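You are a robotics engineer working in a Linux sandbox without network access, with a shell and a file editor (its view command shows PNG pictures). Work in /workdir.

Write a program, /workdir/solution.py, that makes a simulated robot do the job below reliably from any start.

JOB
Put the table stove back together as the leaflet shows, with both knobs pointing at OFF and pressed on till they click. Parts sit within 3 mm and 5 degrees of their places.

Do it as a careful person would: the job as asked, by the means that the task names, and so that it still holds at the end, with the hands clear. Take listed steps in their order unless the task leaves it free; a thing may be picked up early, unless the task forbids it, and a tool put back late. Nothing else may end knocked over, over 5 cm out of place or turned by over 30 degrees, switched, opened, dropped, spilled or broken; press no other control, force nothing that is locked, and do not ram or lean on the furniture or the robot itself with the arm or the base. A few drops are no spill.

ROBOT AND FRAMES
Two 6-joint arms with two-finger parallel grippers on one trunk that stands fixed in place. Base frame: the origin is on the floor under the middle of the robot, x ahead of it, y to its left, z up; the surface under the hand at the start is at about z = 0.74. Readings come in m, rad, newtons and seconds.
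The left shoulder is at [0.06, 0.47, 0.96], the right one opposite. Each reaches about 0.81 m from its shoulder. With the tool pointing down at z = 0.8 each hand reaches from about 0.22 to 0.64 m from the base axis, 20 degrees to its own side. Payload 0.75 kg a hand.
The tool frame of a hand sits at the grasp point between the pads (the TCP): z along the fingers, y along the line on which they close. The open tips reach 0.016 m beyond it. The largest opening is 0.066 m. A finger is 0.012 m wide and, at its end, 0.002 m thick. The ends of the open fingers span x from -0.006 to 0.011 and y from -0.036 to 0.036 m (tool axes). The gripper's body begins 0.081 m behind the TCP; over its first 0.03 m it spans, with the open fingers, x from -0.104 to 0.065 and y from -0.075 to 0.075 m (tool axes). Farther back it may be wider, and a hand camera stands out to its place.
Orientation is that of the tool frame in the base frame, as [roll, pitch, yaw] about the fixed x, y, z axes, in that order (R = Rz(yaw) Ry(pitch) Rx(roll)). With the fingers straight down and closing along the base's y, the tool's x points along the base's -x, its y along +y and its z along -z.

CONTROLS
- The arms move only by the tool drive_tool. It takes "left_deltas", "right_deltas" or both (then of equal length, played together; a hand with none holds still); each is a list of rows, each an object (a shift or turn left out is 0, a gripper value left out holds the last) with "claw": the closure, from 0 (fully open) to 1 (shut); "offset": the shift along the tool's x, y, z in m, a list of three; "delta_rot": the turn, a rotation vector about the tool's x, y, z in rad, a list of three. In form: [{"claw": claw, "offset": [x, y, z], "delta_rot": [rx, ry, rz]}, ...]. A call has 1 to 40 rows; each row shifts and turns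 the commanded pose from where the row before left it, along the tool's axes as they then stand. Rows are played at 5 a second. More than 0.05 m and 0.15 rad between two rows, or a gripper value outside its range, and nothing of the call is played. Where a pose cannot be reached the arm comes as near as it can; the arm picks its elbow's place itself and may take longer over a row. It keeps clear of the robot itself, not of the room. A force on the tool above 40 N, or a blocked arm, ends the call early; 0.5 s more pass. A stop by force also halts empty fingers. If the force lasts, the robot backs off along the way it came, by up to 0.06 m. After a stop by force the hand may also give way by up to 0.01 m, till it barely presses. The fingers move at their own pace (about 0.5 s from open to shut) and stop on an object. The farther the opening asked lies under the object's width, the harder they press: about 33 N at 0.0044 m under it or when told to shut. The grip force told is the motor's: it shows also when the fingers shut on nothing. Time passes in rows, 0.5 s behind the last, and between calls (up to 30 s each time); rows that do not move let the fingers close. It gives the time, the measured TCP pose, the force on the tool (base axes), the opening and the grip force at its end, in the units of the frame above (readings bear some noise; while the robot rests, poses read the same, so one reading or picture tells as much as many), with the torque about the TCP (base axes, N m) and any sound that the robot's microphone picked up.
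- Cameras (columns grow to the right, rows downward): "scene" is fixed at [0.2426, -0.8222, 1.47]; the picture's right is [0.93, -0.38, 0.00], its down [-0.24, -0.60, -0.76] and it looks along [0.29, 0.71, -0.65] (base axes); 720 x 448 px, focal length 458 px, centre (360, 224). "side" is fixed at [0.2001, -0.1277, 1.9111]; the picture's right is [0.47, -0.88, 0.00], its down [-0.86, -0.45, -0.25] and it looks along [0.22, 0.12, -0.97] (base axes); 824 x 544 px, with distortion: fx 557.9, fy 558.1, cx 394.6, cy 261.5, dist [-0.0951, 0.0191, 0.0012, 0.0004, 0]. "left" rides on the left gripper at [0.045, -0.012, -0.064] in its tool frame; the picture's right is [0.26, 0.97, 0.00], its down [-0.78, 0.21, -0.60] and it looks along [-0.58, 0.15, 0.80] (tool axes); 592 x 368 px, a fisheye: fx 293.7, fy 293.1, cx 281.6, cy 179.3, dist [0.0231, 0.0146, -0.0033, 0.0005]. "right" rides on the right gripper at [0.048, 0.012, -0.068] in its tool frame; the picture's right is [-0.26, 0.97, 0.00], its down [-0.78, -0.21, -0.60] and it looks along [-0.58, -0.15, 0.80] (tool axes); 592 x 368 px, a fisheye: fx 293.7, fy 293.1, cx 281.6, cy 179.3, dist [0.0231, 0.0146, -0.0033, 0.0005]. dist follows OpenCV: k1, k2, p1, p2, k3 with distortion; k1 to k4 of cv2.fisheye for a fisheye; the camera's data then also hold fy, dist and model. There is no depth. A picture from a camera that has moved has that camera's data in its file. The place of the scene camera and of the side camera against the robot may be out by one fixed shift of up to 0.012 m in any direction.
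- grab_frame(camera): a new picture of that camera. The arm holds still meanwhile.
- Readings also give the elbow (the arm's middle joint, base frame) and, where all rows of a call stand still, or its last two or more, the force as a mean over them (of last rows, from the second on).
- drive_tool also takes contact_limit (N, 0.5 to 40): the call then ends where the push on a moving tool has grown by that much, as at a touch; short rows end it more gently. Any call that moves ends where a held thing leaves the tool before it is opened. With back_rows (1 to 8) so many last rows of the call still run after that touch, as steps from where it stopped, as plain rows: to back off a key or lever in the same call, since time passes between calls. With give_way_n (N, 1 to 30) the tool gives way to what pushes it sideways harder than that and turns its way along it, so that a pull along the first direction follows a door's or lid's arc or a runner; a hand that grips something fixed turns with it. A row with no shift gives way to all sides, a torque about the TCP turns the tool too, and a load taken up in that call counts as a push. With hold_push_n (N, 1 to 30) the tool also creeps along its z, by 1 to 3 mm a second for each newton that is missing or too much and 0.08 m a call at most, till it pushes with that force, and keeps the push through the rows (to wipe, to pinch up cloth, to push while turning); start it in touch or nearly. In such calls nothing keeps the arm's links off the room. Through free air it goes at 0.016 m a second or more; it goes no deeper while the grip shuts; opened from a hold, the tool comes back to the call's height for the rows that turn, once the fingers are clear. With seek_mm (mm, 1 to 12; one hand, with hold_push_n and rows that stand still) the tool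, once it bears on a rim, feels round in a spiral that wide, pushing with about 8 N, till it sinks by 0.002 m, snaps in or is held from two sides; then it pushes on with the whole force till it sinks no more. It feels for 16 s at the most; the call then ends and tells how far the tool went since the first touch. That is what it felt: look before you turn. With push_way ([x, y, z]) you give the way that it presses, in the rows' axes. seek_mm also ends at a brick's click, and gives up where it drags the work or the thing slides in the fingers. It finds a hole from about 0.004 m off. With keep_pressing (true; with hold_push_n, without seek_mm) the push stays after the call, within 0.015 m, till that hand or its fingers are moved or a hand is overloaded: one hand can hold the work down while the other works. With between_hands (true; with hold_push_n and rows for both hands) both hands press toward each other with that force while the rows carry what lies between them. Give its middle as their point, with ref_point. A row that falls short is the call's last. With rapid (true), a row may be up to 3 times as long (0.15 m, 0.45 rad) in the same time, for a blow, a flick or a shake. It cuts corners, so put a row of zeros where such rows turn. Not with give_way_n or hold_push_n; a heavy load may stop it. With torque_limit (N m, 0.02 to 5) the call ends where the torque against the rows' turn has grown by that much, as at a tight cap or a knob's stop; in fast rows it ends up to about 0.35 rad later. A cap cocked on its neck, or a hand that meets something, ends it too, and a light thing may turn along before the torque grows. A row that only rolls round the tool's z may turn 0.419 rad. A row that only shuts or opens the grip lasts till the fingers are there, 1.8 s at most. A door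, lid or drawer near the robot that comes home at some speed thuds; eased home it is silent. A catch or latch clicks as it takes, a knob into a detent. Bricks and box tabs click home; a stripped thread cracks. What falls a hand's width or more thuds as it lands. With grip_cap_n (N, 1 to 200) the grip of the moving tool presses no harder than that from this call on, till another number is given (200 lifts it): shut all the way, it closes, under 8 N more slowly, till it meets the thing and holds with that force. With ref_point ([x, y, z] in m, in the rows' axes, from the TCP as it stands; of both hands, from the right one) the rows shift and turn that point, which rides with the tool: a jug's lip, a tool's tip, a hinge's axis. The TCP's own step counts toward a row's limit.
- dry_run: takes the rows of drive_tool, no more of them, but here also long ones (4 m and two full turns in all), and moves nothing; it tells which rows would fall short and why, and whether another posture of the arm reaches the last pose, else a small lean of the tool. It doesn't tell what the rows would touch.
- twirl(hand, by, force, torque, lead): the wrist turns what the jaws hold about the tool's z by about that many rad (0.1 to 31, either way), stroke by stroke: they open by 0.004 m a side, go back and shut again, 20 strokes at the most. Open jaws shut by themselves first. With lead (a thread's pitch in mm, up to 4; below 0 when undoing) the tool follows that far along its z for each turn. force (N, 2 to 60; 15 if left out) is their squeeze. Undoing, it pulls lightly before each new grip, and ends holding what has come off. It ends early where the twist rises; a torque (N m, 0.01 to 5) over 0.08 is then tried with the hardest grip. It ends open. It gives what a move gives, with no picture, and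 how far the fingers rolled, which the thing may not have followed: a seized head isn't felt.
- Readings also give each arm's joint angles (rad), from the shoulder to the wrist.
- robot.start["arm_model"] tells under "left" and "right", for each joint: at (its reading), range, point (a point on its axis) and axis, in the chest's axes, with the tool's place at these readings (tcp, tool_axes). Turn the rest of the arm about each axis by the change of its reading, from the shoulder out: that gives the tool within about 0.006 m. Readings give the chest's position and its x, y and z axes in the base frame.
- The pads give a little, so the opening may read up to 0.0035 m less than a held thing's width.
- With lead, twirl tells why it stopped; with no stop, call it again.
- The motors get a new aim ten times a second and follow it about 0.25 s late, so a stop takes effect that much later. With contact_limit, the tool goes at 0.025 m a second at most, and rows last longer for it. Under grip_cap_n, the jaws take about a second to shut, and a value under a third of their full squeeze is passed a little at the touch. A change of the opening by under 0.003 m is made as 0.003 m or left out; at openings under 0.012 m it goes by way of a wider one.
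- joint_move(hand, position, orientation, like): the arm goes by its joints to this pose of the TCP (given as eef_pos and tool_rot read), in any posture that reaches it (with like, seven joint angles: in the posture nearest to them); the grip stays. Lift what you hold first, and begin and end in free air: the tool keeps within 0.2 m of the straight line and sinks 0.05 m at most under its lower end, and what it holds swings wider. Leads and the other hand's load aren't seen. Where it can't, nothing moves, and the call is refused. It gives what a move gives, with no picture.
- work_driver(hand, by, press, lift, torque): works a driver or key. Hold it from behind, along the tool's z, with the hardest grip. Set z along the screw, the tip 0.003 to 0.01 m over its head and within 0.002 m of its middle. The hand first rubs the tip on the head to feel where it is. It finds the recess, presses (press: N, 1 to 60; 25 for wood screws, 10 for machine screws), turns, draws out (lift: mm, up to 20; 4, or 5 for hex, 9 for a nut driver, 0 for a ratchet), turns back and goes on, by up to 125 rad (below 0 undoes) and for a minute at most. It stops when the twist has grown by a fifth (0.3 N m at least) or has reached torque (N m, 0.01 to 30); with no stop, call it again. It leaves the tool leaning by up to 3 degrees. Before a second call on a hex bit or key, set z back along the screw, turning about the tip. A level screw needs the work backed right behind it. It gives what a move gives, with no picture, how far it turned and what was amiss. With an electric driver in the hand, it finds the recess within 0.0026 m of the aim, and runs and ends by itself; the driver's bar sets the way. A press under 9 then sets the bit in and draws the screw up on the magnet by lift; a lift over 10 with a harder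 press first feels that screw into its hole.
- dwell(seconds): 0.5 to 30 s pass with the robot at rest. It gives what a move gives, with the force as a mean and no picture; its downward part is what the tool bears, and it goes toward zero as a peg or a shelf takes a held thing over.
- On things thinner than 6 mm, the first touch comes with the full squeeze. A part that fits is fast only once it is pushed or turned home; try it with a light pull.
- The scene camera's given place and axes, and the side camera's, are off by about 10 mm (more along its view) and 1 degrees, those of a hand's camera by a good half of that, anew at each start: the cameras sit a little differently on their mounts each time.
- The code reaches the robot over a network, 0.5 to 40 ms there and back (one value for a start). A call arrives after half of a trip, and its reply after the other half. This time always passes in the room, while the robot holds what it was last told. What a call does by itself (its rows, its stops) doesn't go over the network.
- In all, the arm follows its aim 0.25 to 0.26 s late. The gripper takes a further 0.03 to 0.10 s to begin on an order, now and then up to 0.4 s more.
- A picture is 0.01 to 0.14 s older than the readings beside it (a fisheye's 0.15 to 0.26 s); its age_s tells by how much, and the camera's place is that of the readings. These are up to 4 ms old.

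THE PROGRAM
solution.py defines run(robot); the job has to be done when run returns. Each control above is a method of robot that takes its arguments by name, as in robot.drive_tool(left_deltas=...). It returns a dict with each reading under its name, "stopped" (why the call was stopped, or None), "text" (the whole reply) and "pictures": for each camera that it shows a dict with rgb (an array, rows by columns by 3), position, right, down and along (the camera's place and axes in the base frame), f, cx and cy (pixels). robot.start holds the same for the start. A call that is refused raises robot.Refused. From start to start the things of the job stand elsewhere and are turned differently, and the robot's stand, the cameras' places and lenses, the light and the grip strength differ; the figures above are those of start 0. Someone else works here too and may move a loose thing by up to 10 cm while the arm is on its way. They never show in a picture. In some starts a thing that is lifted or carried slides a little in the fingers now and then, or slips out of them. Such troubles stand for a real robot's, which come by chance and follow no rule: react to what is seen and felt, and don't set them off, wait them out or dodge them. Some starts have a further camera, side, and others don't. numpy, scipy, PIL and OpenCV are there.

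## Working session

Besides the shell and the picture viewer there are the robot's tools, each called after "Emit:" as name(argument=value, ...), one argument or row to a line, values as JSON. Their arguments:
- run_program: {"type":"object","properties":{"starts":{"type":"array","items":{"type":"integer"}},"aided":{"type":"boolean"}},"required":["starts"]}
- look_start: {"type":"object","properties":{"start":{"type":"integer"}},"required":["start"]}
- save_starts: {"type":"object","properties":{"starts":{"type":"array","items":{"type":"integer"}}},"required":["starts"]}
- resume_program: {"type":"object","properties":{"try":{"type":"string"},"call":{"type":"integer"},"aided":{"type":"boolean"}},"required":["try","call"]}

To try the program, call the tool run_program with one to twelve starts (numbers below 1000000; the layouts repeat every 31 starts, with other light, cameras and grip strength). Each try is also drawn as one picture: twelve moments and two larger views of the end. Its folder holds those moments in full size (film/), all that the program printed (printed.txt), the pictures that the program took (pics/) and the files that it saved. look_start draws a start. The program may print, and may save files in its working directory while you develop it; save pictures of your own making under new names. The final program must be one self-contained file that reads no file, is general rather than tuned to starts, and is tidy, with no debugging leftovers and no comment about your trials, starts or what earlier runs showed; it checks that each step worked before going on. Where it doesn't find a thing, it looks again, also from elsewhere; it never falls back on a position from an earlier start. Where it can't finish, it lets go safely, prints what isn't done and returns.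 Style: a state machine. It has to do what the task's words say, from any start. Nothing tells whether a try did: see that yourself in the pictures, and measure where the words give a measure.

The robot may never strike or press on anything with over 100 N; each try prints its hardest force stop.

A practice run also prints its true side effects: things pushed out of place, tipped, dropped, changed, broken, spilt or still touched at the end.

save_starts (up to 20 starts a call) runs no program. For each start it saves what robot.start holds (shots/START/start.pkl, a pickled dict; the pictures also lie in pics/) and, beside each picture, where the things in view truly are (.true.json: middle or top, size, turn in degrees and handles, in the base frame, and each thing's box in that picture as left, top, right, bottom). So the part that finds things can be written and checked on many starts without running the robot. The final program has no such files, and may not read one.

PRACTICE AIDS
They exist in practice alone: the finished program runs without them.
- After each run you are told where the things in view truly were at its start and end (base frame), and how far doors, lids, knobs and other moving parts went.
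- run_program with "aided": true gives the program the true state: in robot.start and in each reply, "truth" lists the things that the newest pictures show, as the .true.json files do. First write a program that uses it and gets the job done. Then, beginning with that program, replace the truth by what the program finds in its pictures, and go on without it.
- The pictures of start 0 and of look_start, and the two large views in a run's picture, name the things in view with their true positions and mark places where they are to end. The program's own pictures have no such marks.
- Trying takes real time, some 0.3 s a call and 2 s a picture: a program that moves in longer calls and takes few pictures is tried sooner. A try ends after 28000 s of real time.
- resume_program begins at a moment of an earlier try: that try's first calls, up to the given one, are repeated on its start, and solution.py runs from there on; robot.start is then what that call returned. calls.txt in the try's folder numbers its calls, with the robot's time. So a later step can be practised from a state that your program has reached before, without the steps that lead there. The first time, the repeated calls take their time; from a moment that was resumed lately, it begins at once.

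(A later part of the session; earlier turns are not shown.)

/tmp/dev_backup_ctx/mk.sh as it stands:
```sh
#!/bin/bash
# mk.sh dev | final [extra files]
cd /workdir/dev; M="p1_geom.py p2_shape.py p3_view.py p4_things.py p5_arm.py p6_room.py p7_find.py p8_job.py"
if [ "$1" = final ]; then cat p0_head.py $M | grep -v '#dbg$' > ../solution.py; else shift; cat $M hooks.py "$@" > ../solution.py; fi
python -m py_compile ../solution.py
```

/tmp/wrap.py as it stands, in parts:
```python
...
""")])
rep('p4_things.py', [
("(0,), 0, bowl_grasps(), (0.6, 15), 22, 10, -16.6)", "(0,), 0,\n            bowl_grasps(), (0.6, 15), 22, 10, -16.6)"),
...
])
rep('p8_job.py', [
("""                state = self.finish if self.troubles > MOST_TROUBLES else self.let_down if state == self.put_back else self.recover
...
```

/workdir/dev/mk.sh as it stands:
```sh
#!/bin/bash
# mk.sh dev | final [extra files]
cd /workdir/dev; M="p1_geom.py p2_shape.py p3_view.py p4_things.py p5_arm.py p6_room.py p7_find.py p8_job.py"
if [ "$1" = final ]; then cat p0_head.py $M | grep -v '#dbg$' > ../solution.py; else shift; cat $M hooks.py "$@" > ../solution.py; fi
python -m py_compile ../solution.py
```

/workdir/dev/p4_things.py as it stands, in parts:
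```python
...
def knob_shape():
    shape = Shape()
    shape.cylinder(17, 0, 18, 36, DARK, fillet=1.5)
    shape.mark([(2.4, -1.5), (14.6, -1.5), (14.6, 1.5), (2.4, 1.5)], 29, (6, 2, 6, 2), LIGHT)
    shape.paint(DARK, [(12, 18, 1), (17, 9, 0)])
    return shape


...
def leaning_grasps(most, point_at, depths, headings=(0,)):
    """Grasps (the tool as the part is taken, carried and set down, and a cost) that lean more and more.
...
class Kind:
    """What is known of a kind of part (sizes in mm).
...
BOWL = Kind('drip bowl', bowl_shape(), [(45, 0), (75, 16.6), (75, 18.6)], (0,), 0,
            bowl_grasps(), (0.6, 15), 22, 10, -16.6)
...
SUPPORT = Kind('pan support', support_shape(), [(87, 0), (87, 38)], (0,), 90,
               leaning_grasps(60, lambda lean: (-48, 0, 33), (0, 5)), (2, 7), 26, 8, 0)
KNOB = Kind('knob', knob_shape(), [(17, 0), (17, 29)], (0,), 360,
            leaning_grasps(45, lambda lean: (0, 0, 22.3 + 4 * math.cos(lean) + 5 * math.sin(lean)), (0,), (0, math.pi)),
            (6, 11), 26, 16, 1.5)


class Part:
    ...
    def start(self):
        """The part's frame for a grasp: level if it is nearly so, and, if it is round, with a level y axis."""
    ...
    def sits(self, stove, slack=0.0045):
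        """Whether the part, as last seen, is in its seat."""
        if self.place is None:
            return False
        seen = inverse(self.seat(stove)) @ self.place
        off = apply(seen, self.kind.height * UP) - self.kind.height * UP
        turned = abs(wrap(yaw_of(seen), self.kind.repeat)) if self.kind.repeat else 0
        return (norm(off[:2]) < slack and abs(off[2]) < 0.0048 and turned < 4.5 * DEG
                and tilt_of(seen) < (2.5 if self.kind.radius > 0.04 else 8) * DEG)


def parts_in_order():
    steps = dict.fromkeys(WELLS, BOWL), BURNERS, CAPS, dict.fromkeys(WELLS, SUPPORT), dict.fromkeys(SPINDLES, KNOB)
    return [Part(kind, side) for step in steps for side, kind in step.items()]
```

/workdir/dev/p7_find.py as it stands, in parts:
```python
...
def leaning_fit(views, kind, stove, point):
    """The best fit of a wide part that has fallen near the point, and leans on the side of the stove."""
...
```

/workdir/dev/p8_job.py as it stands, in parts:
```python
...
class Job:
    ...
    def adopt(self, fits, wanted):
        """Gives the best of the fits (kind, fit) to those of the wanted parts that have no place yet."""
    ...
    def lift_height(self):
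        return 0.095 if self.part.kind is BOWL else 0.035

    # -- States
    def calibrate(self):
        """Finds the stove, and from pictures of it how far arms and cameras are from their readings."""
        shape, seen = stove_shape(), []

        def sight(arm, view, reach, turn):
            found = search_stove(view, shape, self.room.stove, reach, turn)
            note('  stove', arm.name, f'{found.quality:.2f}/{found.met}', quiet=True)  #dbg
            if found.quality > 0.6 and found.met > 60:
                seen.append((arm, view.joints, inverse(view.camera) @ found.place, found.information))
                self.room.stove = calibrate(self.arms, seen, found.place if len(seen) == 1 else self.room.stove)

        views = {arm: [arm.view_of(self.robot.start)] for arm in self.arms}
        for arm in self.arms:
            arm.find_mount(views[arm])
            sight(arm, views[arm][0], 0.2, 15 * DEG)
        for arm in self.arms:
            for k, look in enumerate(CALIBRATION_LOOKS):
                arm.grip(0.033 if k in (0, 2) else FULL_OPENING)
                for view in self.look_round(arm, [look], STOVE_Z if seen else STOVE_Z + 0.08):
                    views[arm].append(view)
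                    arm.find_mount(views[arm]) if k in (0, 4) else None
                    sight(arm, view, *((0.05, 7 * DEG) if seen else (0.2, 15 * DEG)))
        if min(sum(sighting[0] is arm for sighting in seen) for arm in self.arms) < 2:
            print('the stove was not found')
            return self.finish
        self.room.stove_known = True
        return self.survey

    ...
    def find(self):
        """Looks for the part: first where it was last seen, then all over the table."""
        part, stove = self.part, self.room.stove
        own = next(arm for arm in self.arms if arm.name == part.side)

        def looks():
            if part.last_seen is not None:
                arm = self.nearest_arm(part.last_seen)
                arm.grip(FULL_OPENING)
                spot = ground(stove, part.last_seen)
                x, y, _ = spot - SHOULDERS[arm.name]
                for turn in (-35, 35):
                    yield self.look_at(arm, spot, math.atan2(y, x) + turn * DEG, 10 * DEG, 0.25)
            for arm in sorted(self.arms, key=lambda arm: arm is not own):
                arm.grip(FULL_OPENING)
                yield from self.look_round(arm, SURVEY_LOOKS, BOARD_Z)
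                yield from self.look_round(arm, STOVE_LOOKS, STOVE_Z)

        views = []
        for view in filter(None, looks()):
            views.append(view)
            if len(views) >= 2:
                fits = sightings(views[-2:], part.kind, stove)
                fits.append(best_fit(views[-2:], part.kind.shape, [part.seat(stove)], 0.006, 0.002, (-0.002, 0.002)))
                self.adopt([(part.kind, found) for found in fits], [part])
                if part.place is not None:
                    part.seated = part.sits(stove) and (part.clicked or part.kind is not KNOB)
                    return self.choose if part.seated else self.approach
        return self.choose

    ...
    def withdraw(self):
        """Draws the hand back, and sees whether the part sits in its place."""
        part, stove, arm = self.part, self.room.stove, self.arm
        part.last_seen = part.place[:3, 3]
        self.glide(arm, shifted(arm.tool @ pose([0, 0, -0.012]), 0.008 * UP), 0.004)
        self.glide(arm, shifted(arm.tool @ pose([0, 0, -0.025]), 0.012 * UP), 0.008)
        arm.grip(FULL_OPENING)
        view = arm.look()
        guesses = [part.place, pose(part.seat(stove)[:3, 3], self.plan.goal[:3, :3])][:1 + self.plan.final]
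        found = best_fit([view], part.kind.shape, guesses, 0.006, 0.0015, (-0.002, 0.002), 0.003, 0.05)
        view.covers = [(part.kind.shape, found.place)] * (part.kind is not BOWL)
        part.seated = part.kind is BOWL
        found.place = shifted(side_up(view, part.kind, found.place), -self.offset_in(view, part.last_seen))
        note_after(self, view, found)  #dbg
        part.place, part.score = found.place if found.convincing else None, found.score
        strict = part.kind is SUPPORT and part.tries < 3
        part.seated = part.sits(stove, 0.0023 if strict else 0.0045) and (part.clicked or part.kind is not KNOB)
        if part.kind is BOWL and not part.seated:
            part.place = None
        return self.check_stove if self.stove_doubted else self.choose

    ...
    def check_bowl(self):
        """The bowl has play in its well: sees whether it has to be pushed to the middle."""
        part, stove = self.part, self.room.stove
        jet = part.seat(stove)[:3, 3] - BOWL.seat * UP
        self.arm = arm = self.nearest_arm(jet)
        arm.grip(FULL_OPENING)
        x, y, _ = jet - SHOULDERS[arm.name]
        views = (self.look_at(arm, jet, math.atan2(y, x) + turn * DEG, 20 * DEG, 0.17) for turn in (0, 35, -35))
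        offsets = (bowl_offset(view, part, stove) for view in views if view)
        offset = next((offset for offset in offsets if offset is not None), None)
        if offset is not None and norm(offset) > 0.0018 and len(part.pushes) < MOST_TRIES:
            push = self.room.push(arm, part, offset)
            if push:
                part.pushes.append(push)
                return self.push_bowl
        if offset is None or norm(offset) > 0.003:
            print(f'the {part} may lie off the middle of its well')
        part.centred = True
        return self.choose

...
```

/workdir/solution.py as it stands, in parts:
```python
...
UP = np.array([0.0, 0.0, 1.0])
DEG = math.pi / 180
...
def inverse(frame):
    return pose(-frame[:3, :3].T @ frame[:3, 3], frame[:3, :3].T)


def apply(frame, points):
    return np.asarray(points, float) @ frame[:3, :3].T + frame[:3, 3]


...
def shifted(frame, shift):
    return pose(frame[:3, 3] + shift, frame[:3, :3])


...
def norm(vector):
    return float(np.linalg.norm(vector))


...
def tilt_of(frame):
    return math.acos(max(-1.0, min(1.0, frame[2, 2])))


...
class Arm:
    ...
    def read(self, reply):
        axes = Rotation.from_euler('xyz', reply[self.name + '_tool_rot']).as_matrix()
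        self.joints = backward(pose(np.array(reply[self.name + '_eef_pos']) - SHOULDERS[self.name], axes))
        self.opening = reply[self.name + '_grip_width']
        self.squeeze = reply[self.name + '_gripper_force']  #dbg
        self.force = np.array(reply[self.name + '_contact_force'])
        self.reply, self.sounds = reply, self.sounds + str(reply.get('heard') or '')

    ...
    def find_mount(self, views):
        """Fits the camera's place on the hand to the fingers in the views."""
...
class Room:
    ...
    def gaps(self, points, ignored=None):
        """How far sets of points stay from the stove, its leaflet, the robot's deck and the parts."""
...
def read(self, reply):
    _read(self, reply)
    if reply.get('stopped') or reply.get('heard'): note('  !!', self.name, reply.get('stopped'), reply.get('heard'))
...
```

```bash
cd /workdir/dev; cat /tmp/wrap.py | head -20; cat > /tmp/e1.py <<'EOF'
def rep(fn, pairs):
    s = open(fn).read()
    for a, b in pairs:
        assert s.count(a) == 1, (fn, a, s.count(a))
        s = s.replace(a, b)
    open(fn, 'w').write(s)
EOF
python - <<'EOF'
exec(open('/tmp/e1.py').read())
rep('p8_job.py', [
("""        return 0.095 if self.part.kind is BOWL else 0.035
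""", """        \"\"\"How far the part has to rise from where it lay to be free of what stands beside it.\"\"\"
        hull = apply(shifted(self.taken_at, 0.035 * UP) @ inverse(self.held), self.part.kind.hull)
        return 0.095 if self.part.kind is BOWL or self.room.gaps(hull, self.part) < 0.008 else 0.035
"""),
("""                    arm.find_mount(views[arm]) if k in (0, 4) else None
""", """                    if k in (0, 4):
                        arm.find_mount(views[arm])
"""),
("""                self.adopt([(part.kind, found) for found in fits], [part])
                if part.place is not None:
                    part.seated = part.sits(stove) and (part.clicked or part.kind is not KNOB)
""", """                if len(views) == 2 and part.last_seen is not None and part.kind in (BOWL, SUPPORT):
                    fits.append(leaning_fit(views, part.kind, stove, part.last_seen))
                self.adopt([(part.kind, found) for found in fits], [part])
                if part.place is not None:
                    part.judge(stove)
"""),
("""        strict = part.kind is SUPPORT and part.tries < 3
        part.seated = part.sits(stove, 0.0023 if strict else 0.0045) and (part.clicked or part.kind is not KNOB)
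""", """        part.judge(stove)
"""),
("norm(offset) > 0.0018 and", "norm(offset) > 0.0015 and"),
])
rep('p4_things.py', [
("""                and tilt_of(seen) < (2.5 if self.kind.radius > 0.04 else 8) * DEG)
""", """                and tilt_of(seen) < (2.5 if self.kind.radius > 0.04 else 8) * DEG)

    def judge(self, stove):
        \"\"\"Settles whether the part is seated. A pan support that is slightly off may be standing on a lug.\"\"\"
        slack = 0.0023 if self.kind is SUPPORT and self.tries < 3 else 0.0045
        self.seated = self.sits(stove, slack) and (self.clicked or self.kind is not KNOB)
"""),
("""KNOB = Kind('knob', knob_shape(), [(17, 0), (17, 29)], (0,), 360,
            leaning_grasps(45, lambda lean: (0, 0, 22.3 + 4 * math.cos(lean) + 5 * math.sin(lean)), (0,), (0, math.pi)),
            (6, 11), 26, 16, 1.5)
""", """KNOB = Kind('knob', knob_shape(), [(17, 0), (17, 29)], (0,), 360,
            leaning_grasps(45, lambda lean: (0, 0, 22.3 + 4 * math.cos(lean) + 5 * math.sin(lean)), (0,),
                           headings=(0, math.pi)), (6, 11), 26, 16, 1.5)
"""),
])
EOF
./mk.sh final; awk 'length>120{print FILENAME": "FNR}' ../solution.py; python - <<'EOF'
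import re
s=open('/workdir/solution.py').read()
print([s[:m.start()].count('\n') for m in re.finditer(r'\n\n\n\n',s)])
EOF
tail -c 200 p2_shape.py | cat -A | tail -5; head -4 p3_view.py | cat -A; tail -3 p3_view.py | cat -A;  head -4 p4_things.py | cat -A
```

```text
def rep(f, pairs):
    s = open(f).read()
    for a, b in pairs:
        assert s.count(a) == 1, (f, a, s.count(a))
        s = s.replace(a, b)
    open(f, 'w').write(s)

rep('p3_view.py', [
("""                found.append((np.hstack([gain, np.cross(points, gain)]), *view.edges(pixels, normals, kinds[use], reach)))
""", """                edges = view.edges(pixels, normals, kinds[use], reach)
                found.append((np.hstack([gain, np.cross(points, gain)]), *edges))
""")])
rep('p4_things.py', [
("(0,), 0, bowl_grasps(), (0.6, 15), 22, 10, -16.6)", "(0,), 0,\n            bowl_grasps(), (0.6, 15), 22, 10, -16.6)"),
("""    steps = ({'left': BOWL, 'right': BOWL}, BURNERS, CAPS, {'left': SUPPORT, 'right': SUPPORT}, {'left': KNOB, 'right': KNOB})
""", """    steps = dict.fromkeys(WELLS, BOWL), BURNERS, CAPS, dict.fromkeys(WELLS, SUPPORT), dict.fromkeys(SPINDLES, KNOB)
""")])
rep('p5_arm.py', [
("""        return shifted(tool, min(math.sqrt(max(reach ** 2 - z ** 2, 0)) / math.hypot(x, y) - 1, 0) * np.array([x, y, 0]))
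""", """        share = math.sqrt(max(reach ** 2 - z ** 2, 0)) / math.hypot(x, y)
[]
lat).sum(1) / ((flat * flat).sum(1) + 1e-12), enter, leave)$
            hidden |= (enter < leave) & (np.linalg.norm(offset + nearest[:, None] * flat, axis=1) < radius + margin)$
        return hidden$
$
$
# ---------------------------------------------------------------------------$
# Pictures of the hand cameras, and the fitting of shapes to them$
# ---------------------------------------------------------------------------$
        found.append(places[scores.argmax()])$
        scores[np.linalg.norm(places[:, :3, 3] - found[-1][:3, 3], axis=1) < apart] = 0$
    return found$
$
$
# ---------------------------------------------------------------------------$
# The stove and its parts. The stove's frame lies in the middle of its top,$
```

```bash
cd /workdir/dev; cat p0_head.py p1_geom.py p5_arm.py
```

```text
"""Puts the table stove together: drip bowls, burners, caps, pan supports, and last the knobs, pointing at OFF.

The hands' cameras find everything, by fitting the known outlines of stove and parts to the edges in their
pictures. The stove also serves to calibrate both arms. Each part is looked at before it is taken, in the
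fingers, and in its seat; a step that did not work is done again. The states are the methods of Job:

    calibrate > survey > choose > (find >) approach > take > carry > lay_bowl or set_down (> press)
    > let_go > withdraw (> check_bowl > push_bowl) > choose > ... > inspect > finish

A wedged bowl leads to slide_bowl, a stove that may have moved to check_stove, and a hindered move or a lost
grip to recover, put_back and let_down. A burner or cap that lies on its side or upside down is, where need be,
first turned upright on a free spot of the stove, by the same states.
"""

import itertools
import math

import cv2
import numpy as np
from scipy.spatial.transform import Rotation

# ---------------------------------------------------------------------------
# Poses: 4 x 4 matrices, lengths in metres, angles in radians
# ---------------------------------------------------------------------------

UP = np.array([0.0, 0.0, 1.0])
DEG = math.pi / 180
MM = 0.001


def rot(vector):
    return cv2.Rodrigues(np.asarray(vector, float))[0]


def rotvec(matrix):
    return Rotation.from_matrix(matrix).as_rotvec()


def rot_x(angle):
    c, s = math.cos(angle), math.sin(angle)
    return np.array([[1.0, 0, 0], [0, c, -s], [0, s, c]])


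def rot_y(angle):
    c, s = math.cos(angle), math.sin(angle)
    return np.array([[c, 0, s], [0, 1.0, 0], [-s, 0, c]])


def rot_z(angle):
    c, s = math.cos(angle), math.sin(angle)
    return np.array([[c, -s, 0], [s, c, 0], [0, 0, 1.0]])


def pose(position=(0, 0, 0), axes=None):
    result = np.eye(4)
    result[:3, 3] = position
    if axes is not None:
        result[:3, :3] = axes
    return result


def inverse(frame):
    return pose(-frame[:3, :3].T @ frame[:3, 3], frame[:3, :3].T)


def apply(frame, points):
    return np.asarray(points, float) @ frame[:3, :3].T + frame[:3, 3]


def nudged(frame, step):
    """The frame shifted by step[:3] and turned by step[3:], both in its own axes."""
    return frame @ pose(step[:3], rot(step[3:]))


def difference(frame, other):
    """The step that nudges the frame onto the other."""
    between = inverse(frame) @ other
    return np.concatenate([between[:3, 3], rotvec(between[:3, :3])])


def shifted(frame, shift):
    return pose(frame[:3, 3] + shift, frame[:3, :3])


def blend(start, end, share):
    turn = rotvec(start[:3, :3].T @ end[:3, :3])
    return pose(start[:3, 3] + share * (end[:3, 3] - start[:3, 3]), start[:3, :3] @ rot(share * turn))


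def norm(vector):
    return float(np.linalg.norm(vector))


def unit(vector):
    return vector / (np.linalg.norm(vector, axis=-1, keepdims=True) + 1e-12)


def wrap(angle, period=2 * math.pi):
    return (angle + period / 2) % period - period / 2


def tilt_of(frame):
    return math.acos(max(-1.0, min(1.0, frame[2, 2])))


def swing(start, end):
    """The shortest turn that takes one direction to another."""
    axis = np.cross(start, end)
    if norm(axis) < 1e-9 and start @ end < 0:
        return rot(unit(np.cross(start, [0.6, 0.7, 0.3])) * math.pi)
    return rot(unit(axis) * math.atan2(norm(axis), start @ end))


def yaw_of(frame):
    axes = swing(frame[:3, 2], UP) @ frame[:3, :3]
    return math.atan2(axes[1, 0], axes[0, 0])



# ---------------------------------------------------------------------------
# The arms
# ---------------------------------------------------------------------------

SHOULDERS = {'left': np.array([0.06, 0.47, 0.96]), 'right': np.array([0.06, -0.47, 0.96])}
UPPER_ARM, FOREARM, HAND = np.array([0.06, 0.0, 0.3]), 0.3, 0.1997
FULL_OPENING = 0.066
JOINT_LOW = np.array([-2.9, -1.7, 0.3, -2.9, 0.12, -2.9])
JOINT_HIGH = np.array([2.9, 1.21, 2.7, 2.9, 2.1, 2.9])
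# Friction: the idle way of a joint's command when it reverses, and the least jump that the joint makes.
JOINT_PLAY = np.array([9, 21, 9, 1, 0, 6]) * 0.001
JOINT_JUMP = np.array([2.5, 4, 6, 7, 7, 9]) * 0.001
# Joint zeros, shift and tilt of the arm's foot, shift and turn of the hand: how far each may be out.
ERROR_SIZES = np.array([0.025, 0.02, 0.02, 0.05, 0.04, 0.05] + [0.006] * 3 + [0.007] * 2 + [0.001] * 3 + [0.003] * 3)


def forward(joints):
    """The tool's pose, from the shoulder."""
    upper = rot_z(joints[0]) @ rot_y(joints[1])
    lower = upper @ rot_y(joints[2])
    axes = lower @ rot_z(joints[3]) @ rot_y(joints[4]) @ rot_z(joints[5])
    return pose(upper @ UPPER_ARM + FOREARM * lower[:, 2] + HAND * axes[:, 2], axes)


def backward(frames):
    """The joint angles for tool poses, from the shoulder. Out of reach, the elbow is straight."""
    axes = frames[..., :3, :3]
    x, y, z = np.moveaxis(frames[..., :3, 3] - HAND * axes[..., 2], -1, 0)
    upper, crook = norm(UPPER_ARM), math.atan2(UPPER_ARM[0], UPPER_ARM[2])
    bend = np.arccos(np.clip((x * x + y * y + z * z - upper ** 2 - FOREARM ** 2) / (2 * upper * FOREARM), -1, 1))
    rise = np.arctan2(np.hypot(x, y), z) - np.arctan2(FOREARM * np.sin(bend), upper + FOREARM * np.cos(bend))
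    turn, pitch = np.arctan2(y, x), rise + bend
    along = np.stack([np.cos(turn) * np.sin(pitch), np.sin(turn) * np.sin(pitch), np.cos(pitch)], -1)
    across = np.stack([-np.sin(turn), np.cos(turn), 0 * turn], -1)
    wrist = np.stack([np.cross(across, along), across, along], -2) @ axes
    return np.stack([turn, rise - crook, bend + crook, np.arctan2(wrist[..., 1, 2], wrist[..., 0, 2]),
                     np.arccos(np.clip(wrist[..., 2, 2], -1, 1)), np.arctan2(wrist[..., 2, 1], -wrist[..., 2, 0])], -1)


class Arm:
    """One arm. Its readings are corrected by the fitted errors, and its commands lead by the joints' friction."""

    def __init__(self, robot, name):
        self.robot, self.name, self.sounds = robot, name, ''
        self.set_errors(np.zeros(len(ERROR_SIZES)))
        self.read(robot.start)
        self.command = self.joints.copy()
        self.ways = np.zeros(6)
        self.home = pose([0.3, SHOULDERS[name][1], 1.03], tool_axes(0))
        camera = View(robot.start['pictures'][name], self.opening).camera
        self.told_mount = self.mount = inverse(forward(self.joints)) @ shifted(camera, -SHOULDERS[name])

    def set_errors(self, errors):
        self.errors = errors
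        self.foot = pose(SHOULDERS[self.name] + errors[6:9], rot([*errors[9:11], 0]))
        self.hand = nudged(np.eye(4), errors[11:])

    def tool_at(self, joints):
        return self.foot @ forward(joints + self.errors[:6]) @ self.hand

    def joints_for(self, tools):
        return backward(inverse(self.foot) @ tools @ inverse(self.hand)) - self.errors[:6]

    def freedom(self, tools):
        """How far the joints stay from their limits, from a straight elbow and from a straight wrist."""
        joints = self.joints_for(tools)
        return np.minimum(joints - JOINT_LOW - np.maximum(-self.errors[:6], 0), JOINT_HIGH - joints).min(-1)

    def wrist(self, tool):
        """The wrist's place, from the shoulder."""
        return apply(tool, [0, 0, -HAND]) - self.foot[:3, 3]

    def drawn_in(self, tool, reach):
        """The tool pose, shifted level till the wrist is within that reach of the shoulder."""
        x, y, z = self.wrist(tool)
        share = math.sqrt(max(reach ** 2 - z ** 2, 0)) / math.hypot(x, y)
        return shifted(tool, min(share - 1, 0) * np.array([x, y, 0]))

    @property
    def tool(self):
        return self.tool_at(self.joints)

    def read(self, reply):
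        axes = Rotation.from_euler('xyz', reply[self.name + '_tool_rot']).as_matrix()
        self.joints = backward(pose(np.array(reply[self.name + '_eef_pos']) - SHOULDERS[self.name], axes))
        self.opening = reply[self.name + '_grip_width']
        self.squeeze = reply[self.name + '_gripper_force']  #dbg
        self.force = np.array(reply[self.name + '_contact_force'])
        self.reply, self.sounds = reply, self.sounds + str(reply.get('heard') or '')

    def drive(self, rows, **options):
        self.read(self.robot.drive_tool(**{self.name + '_deltas': rows}, **options))
        if self.reply['stopped']:
            self.command, self.ways = self.joints.copy(), np.zeros(6)
        return not self.reply['stopped']

    def follow(self, path):
        """Passes through the joint angles of the path, one a row. Tells whether the arm went unhindered."""
        expected, rows = self.joints.copy(), []
        for joints in path:
            moves = abs(joints - expected) > 0.6 * JOINT_JUMP
            ways = np.where(moves, np.sign(joints - expected), self.ways)
            command = self.command + moves * (joints - expected) + (ways - self.ways) * JOINT_PLAY / 2
            command = np.clip(command, JOINT_LOW - 0.07, JOINT_HIGH + 0.01)
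            step = difference(forward(self.command), forward(command))
            pieces = int(max(norm(step[:3]) / 0.049, norm(step[3:]) / 0.149)) + 1
            rows += [{'offset': (rot(-step[3:] * k / pieces) @ step[:3] / pieces).tolist(),
                      'delta_rot': (step[3:] / pieces).tolist()} for k in range(pieces)]
            self.command, self.ways, expected = command, ways, np.where(moves, joints, expected)
        rows.append({'offset': [0, 0, 0]})
        return all(self.drive(rows[first:first + 40]) for first in range(0, len(rows), 40))

    def sweep(self, joints):
        """Goes to the joint angles by the joints, with a soft start and a soft end."""
        start = self.joints
        tools = [forward(start + share * (joints - start)) for share in np.linspace(0, 1, 9)]
        steps = np.array([difference(a, b) for a, b in zip(tools, tools[1:])])
        count = 2 + int(8 * max(np.linalg.norm(steps[:, :3], axis=1).max() / 0.028,
                                np.linalg.norm(steps[:, 3:], axis=1).max() / 0.09, abs(joints - start).max() / 0.8))
        shares = (1 - np.cos(np.linspace(0, math.pi, count + 1)[1:])) / 2
        return self.follow(start + shares[:, None] * (joints - start))

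    def glide(self, target, pace):
        """Goes to the pose in a straight line."""
        start = self.tool
        step = difference(start, target)
        count = 1 + int(max(norm(step[:3]), norm(step[3:]) * 0.2) / pace)
        tools = np.array([blend(start, target, (k + 1) / count) for k in range(count)])
        return self.freedom(tools).min() > -0.07 and self.follow(self.joints_for(tools))

    def miss(self, target, point, joints):
        """How far a point of the tool lies from its target, and how far the tool is turned from it."""
        tool = self.tool_at(joints)
        return np.concatenate([apply(target, point) - apply(tool, point), rotvec(target[:3, :3] @ tool[:3, :3].T)])

    def settle(self, target, point, slack, tries=10):
        """Corrects the pose in free air, by the joints whose jumps suit best, till it is within the slack."""
        for _ in range(tries):
            miss = self.miss(target, point, self.joints) / slack
            if norm(miss) < 1:
                return True
            beside = np.stack([self.miss(target, point, self.joints + 1e-4 * e) / slack for e in np.eye(6)], 1)
            gains = (miss[:, None] - beside) / 1e-4
            scatter = ((gains * JOINT_JUMP * 0.4) ** 2).sum(0)
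            best, choice = miss @ miss, None
            for used in np.array(list(itertools.product((0, 1), repeat=6))[1:], bool):
                turns, active = np.zeros(6), gains[:, used]
                turns[used] = np.linalg.solve(active.T @ active + 100 * np.eye(used.sum()), active.T @ miss)
                turns = np.sign(turns) * np.clip(abs(turns), JOINT_JUMP, 0.05)
                left = norm(miss - gains @ turns) ** 2 + scatter[used].sum()
                if left < best:
                    best, choice = left, turns
            if choice is None or not self.follow(self.joints + np.array([[0.6], [1]]) * choice):
                break
        return norm(self.miss(target, point, self.joints) / slack) < 2

    def seek(self, force):
        """Presses straight down, feeling round for the hole."""
        down = -self.tool[2, :3]
        self.drive([{'offset': [0, 0, 0]}] * 3, hold_push_n=force, seek_mm=4, push_way=down.tolist())
        self.command, self.ways = self.joints.copy(), np.zeros(6)

    def grip(self, opening):
        return self.drive([{'claw': min(max(1 - opening / FULL_OPENING, 0.0), 1.0)}])

    def look(self):
        """A picture of the hand's camera, taken at rest."""
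        self.read(self.robot.dwell(seconds=0.5))
        return self.view_of(self.robot.grab_frame(camera=self.name))

    def view_of(self, reply):
        view = View(reply['pictures'][self.name], self.opening)
        view.joints = backward(shifted(view.camera, -SHOULDERS[self.name]) @ inverse(self.told_mount))
        self.place_camera(view)
        return view

    def place_camera(self, view):
        view.camera = self.tool_at(view.joints) @ self.mount
        view.mask_fingers(self.mount)

    def find_mount(self, views):
        """Fits the camera's place on the hand to the fingers in the views."""
        for view in views:
            view.camera, view.clear = np.eye(4), view.field
        told = inverse(self.told_mount)
        places = grid(told, span(0.012, 0.0015), span(0.012, 0.0015), span(0.02, 0.002))
        scores = sum(view.scan(Fingers.outline(view, told), places, 2) for view in views[:3])
        starts = peaks(places, scores, 4, 0.003)
        fits = [fit(views, Fingers, place, 0.006, 0.007, (6, 4, 3, 2, 2), told) for place in starts]
        best = max(fits, key=lambda found: found.met, default=Fit(told))
        self.mount = inverse(best.place)
        for view in views:
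            self.place_camera(view)
        return best.quality > 0.6
```

```bash
cd /workdir/dev; ./mk.sh dev; cat n.sh
```

```text
#!/bin/bash
# n.sh run [pattern]
for r in /workdir/runs/$1; do echo "== $r"; grep -v -E '   stove (left|right)|^ *[0-9]+ p[0-9-]+ (choose|approach|carry|let_go|withdraw|set_down|lay_bowl|press|survey|calibrate) |adopt' $r/notes.txt | awk '!(/  plan / && prev==$4$5$6){print} /  plan /{prev=$4$5$6}' | sed -E 's/^ *[0-9]+ //; s/ +/ /g; s/\[ /[/g; s/ \]/]/g' | grep -E "${2:-.}"; done
```

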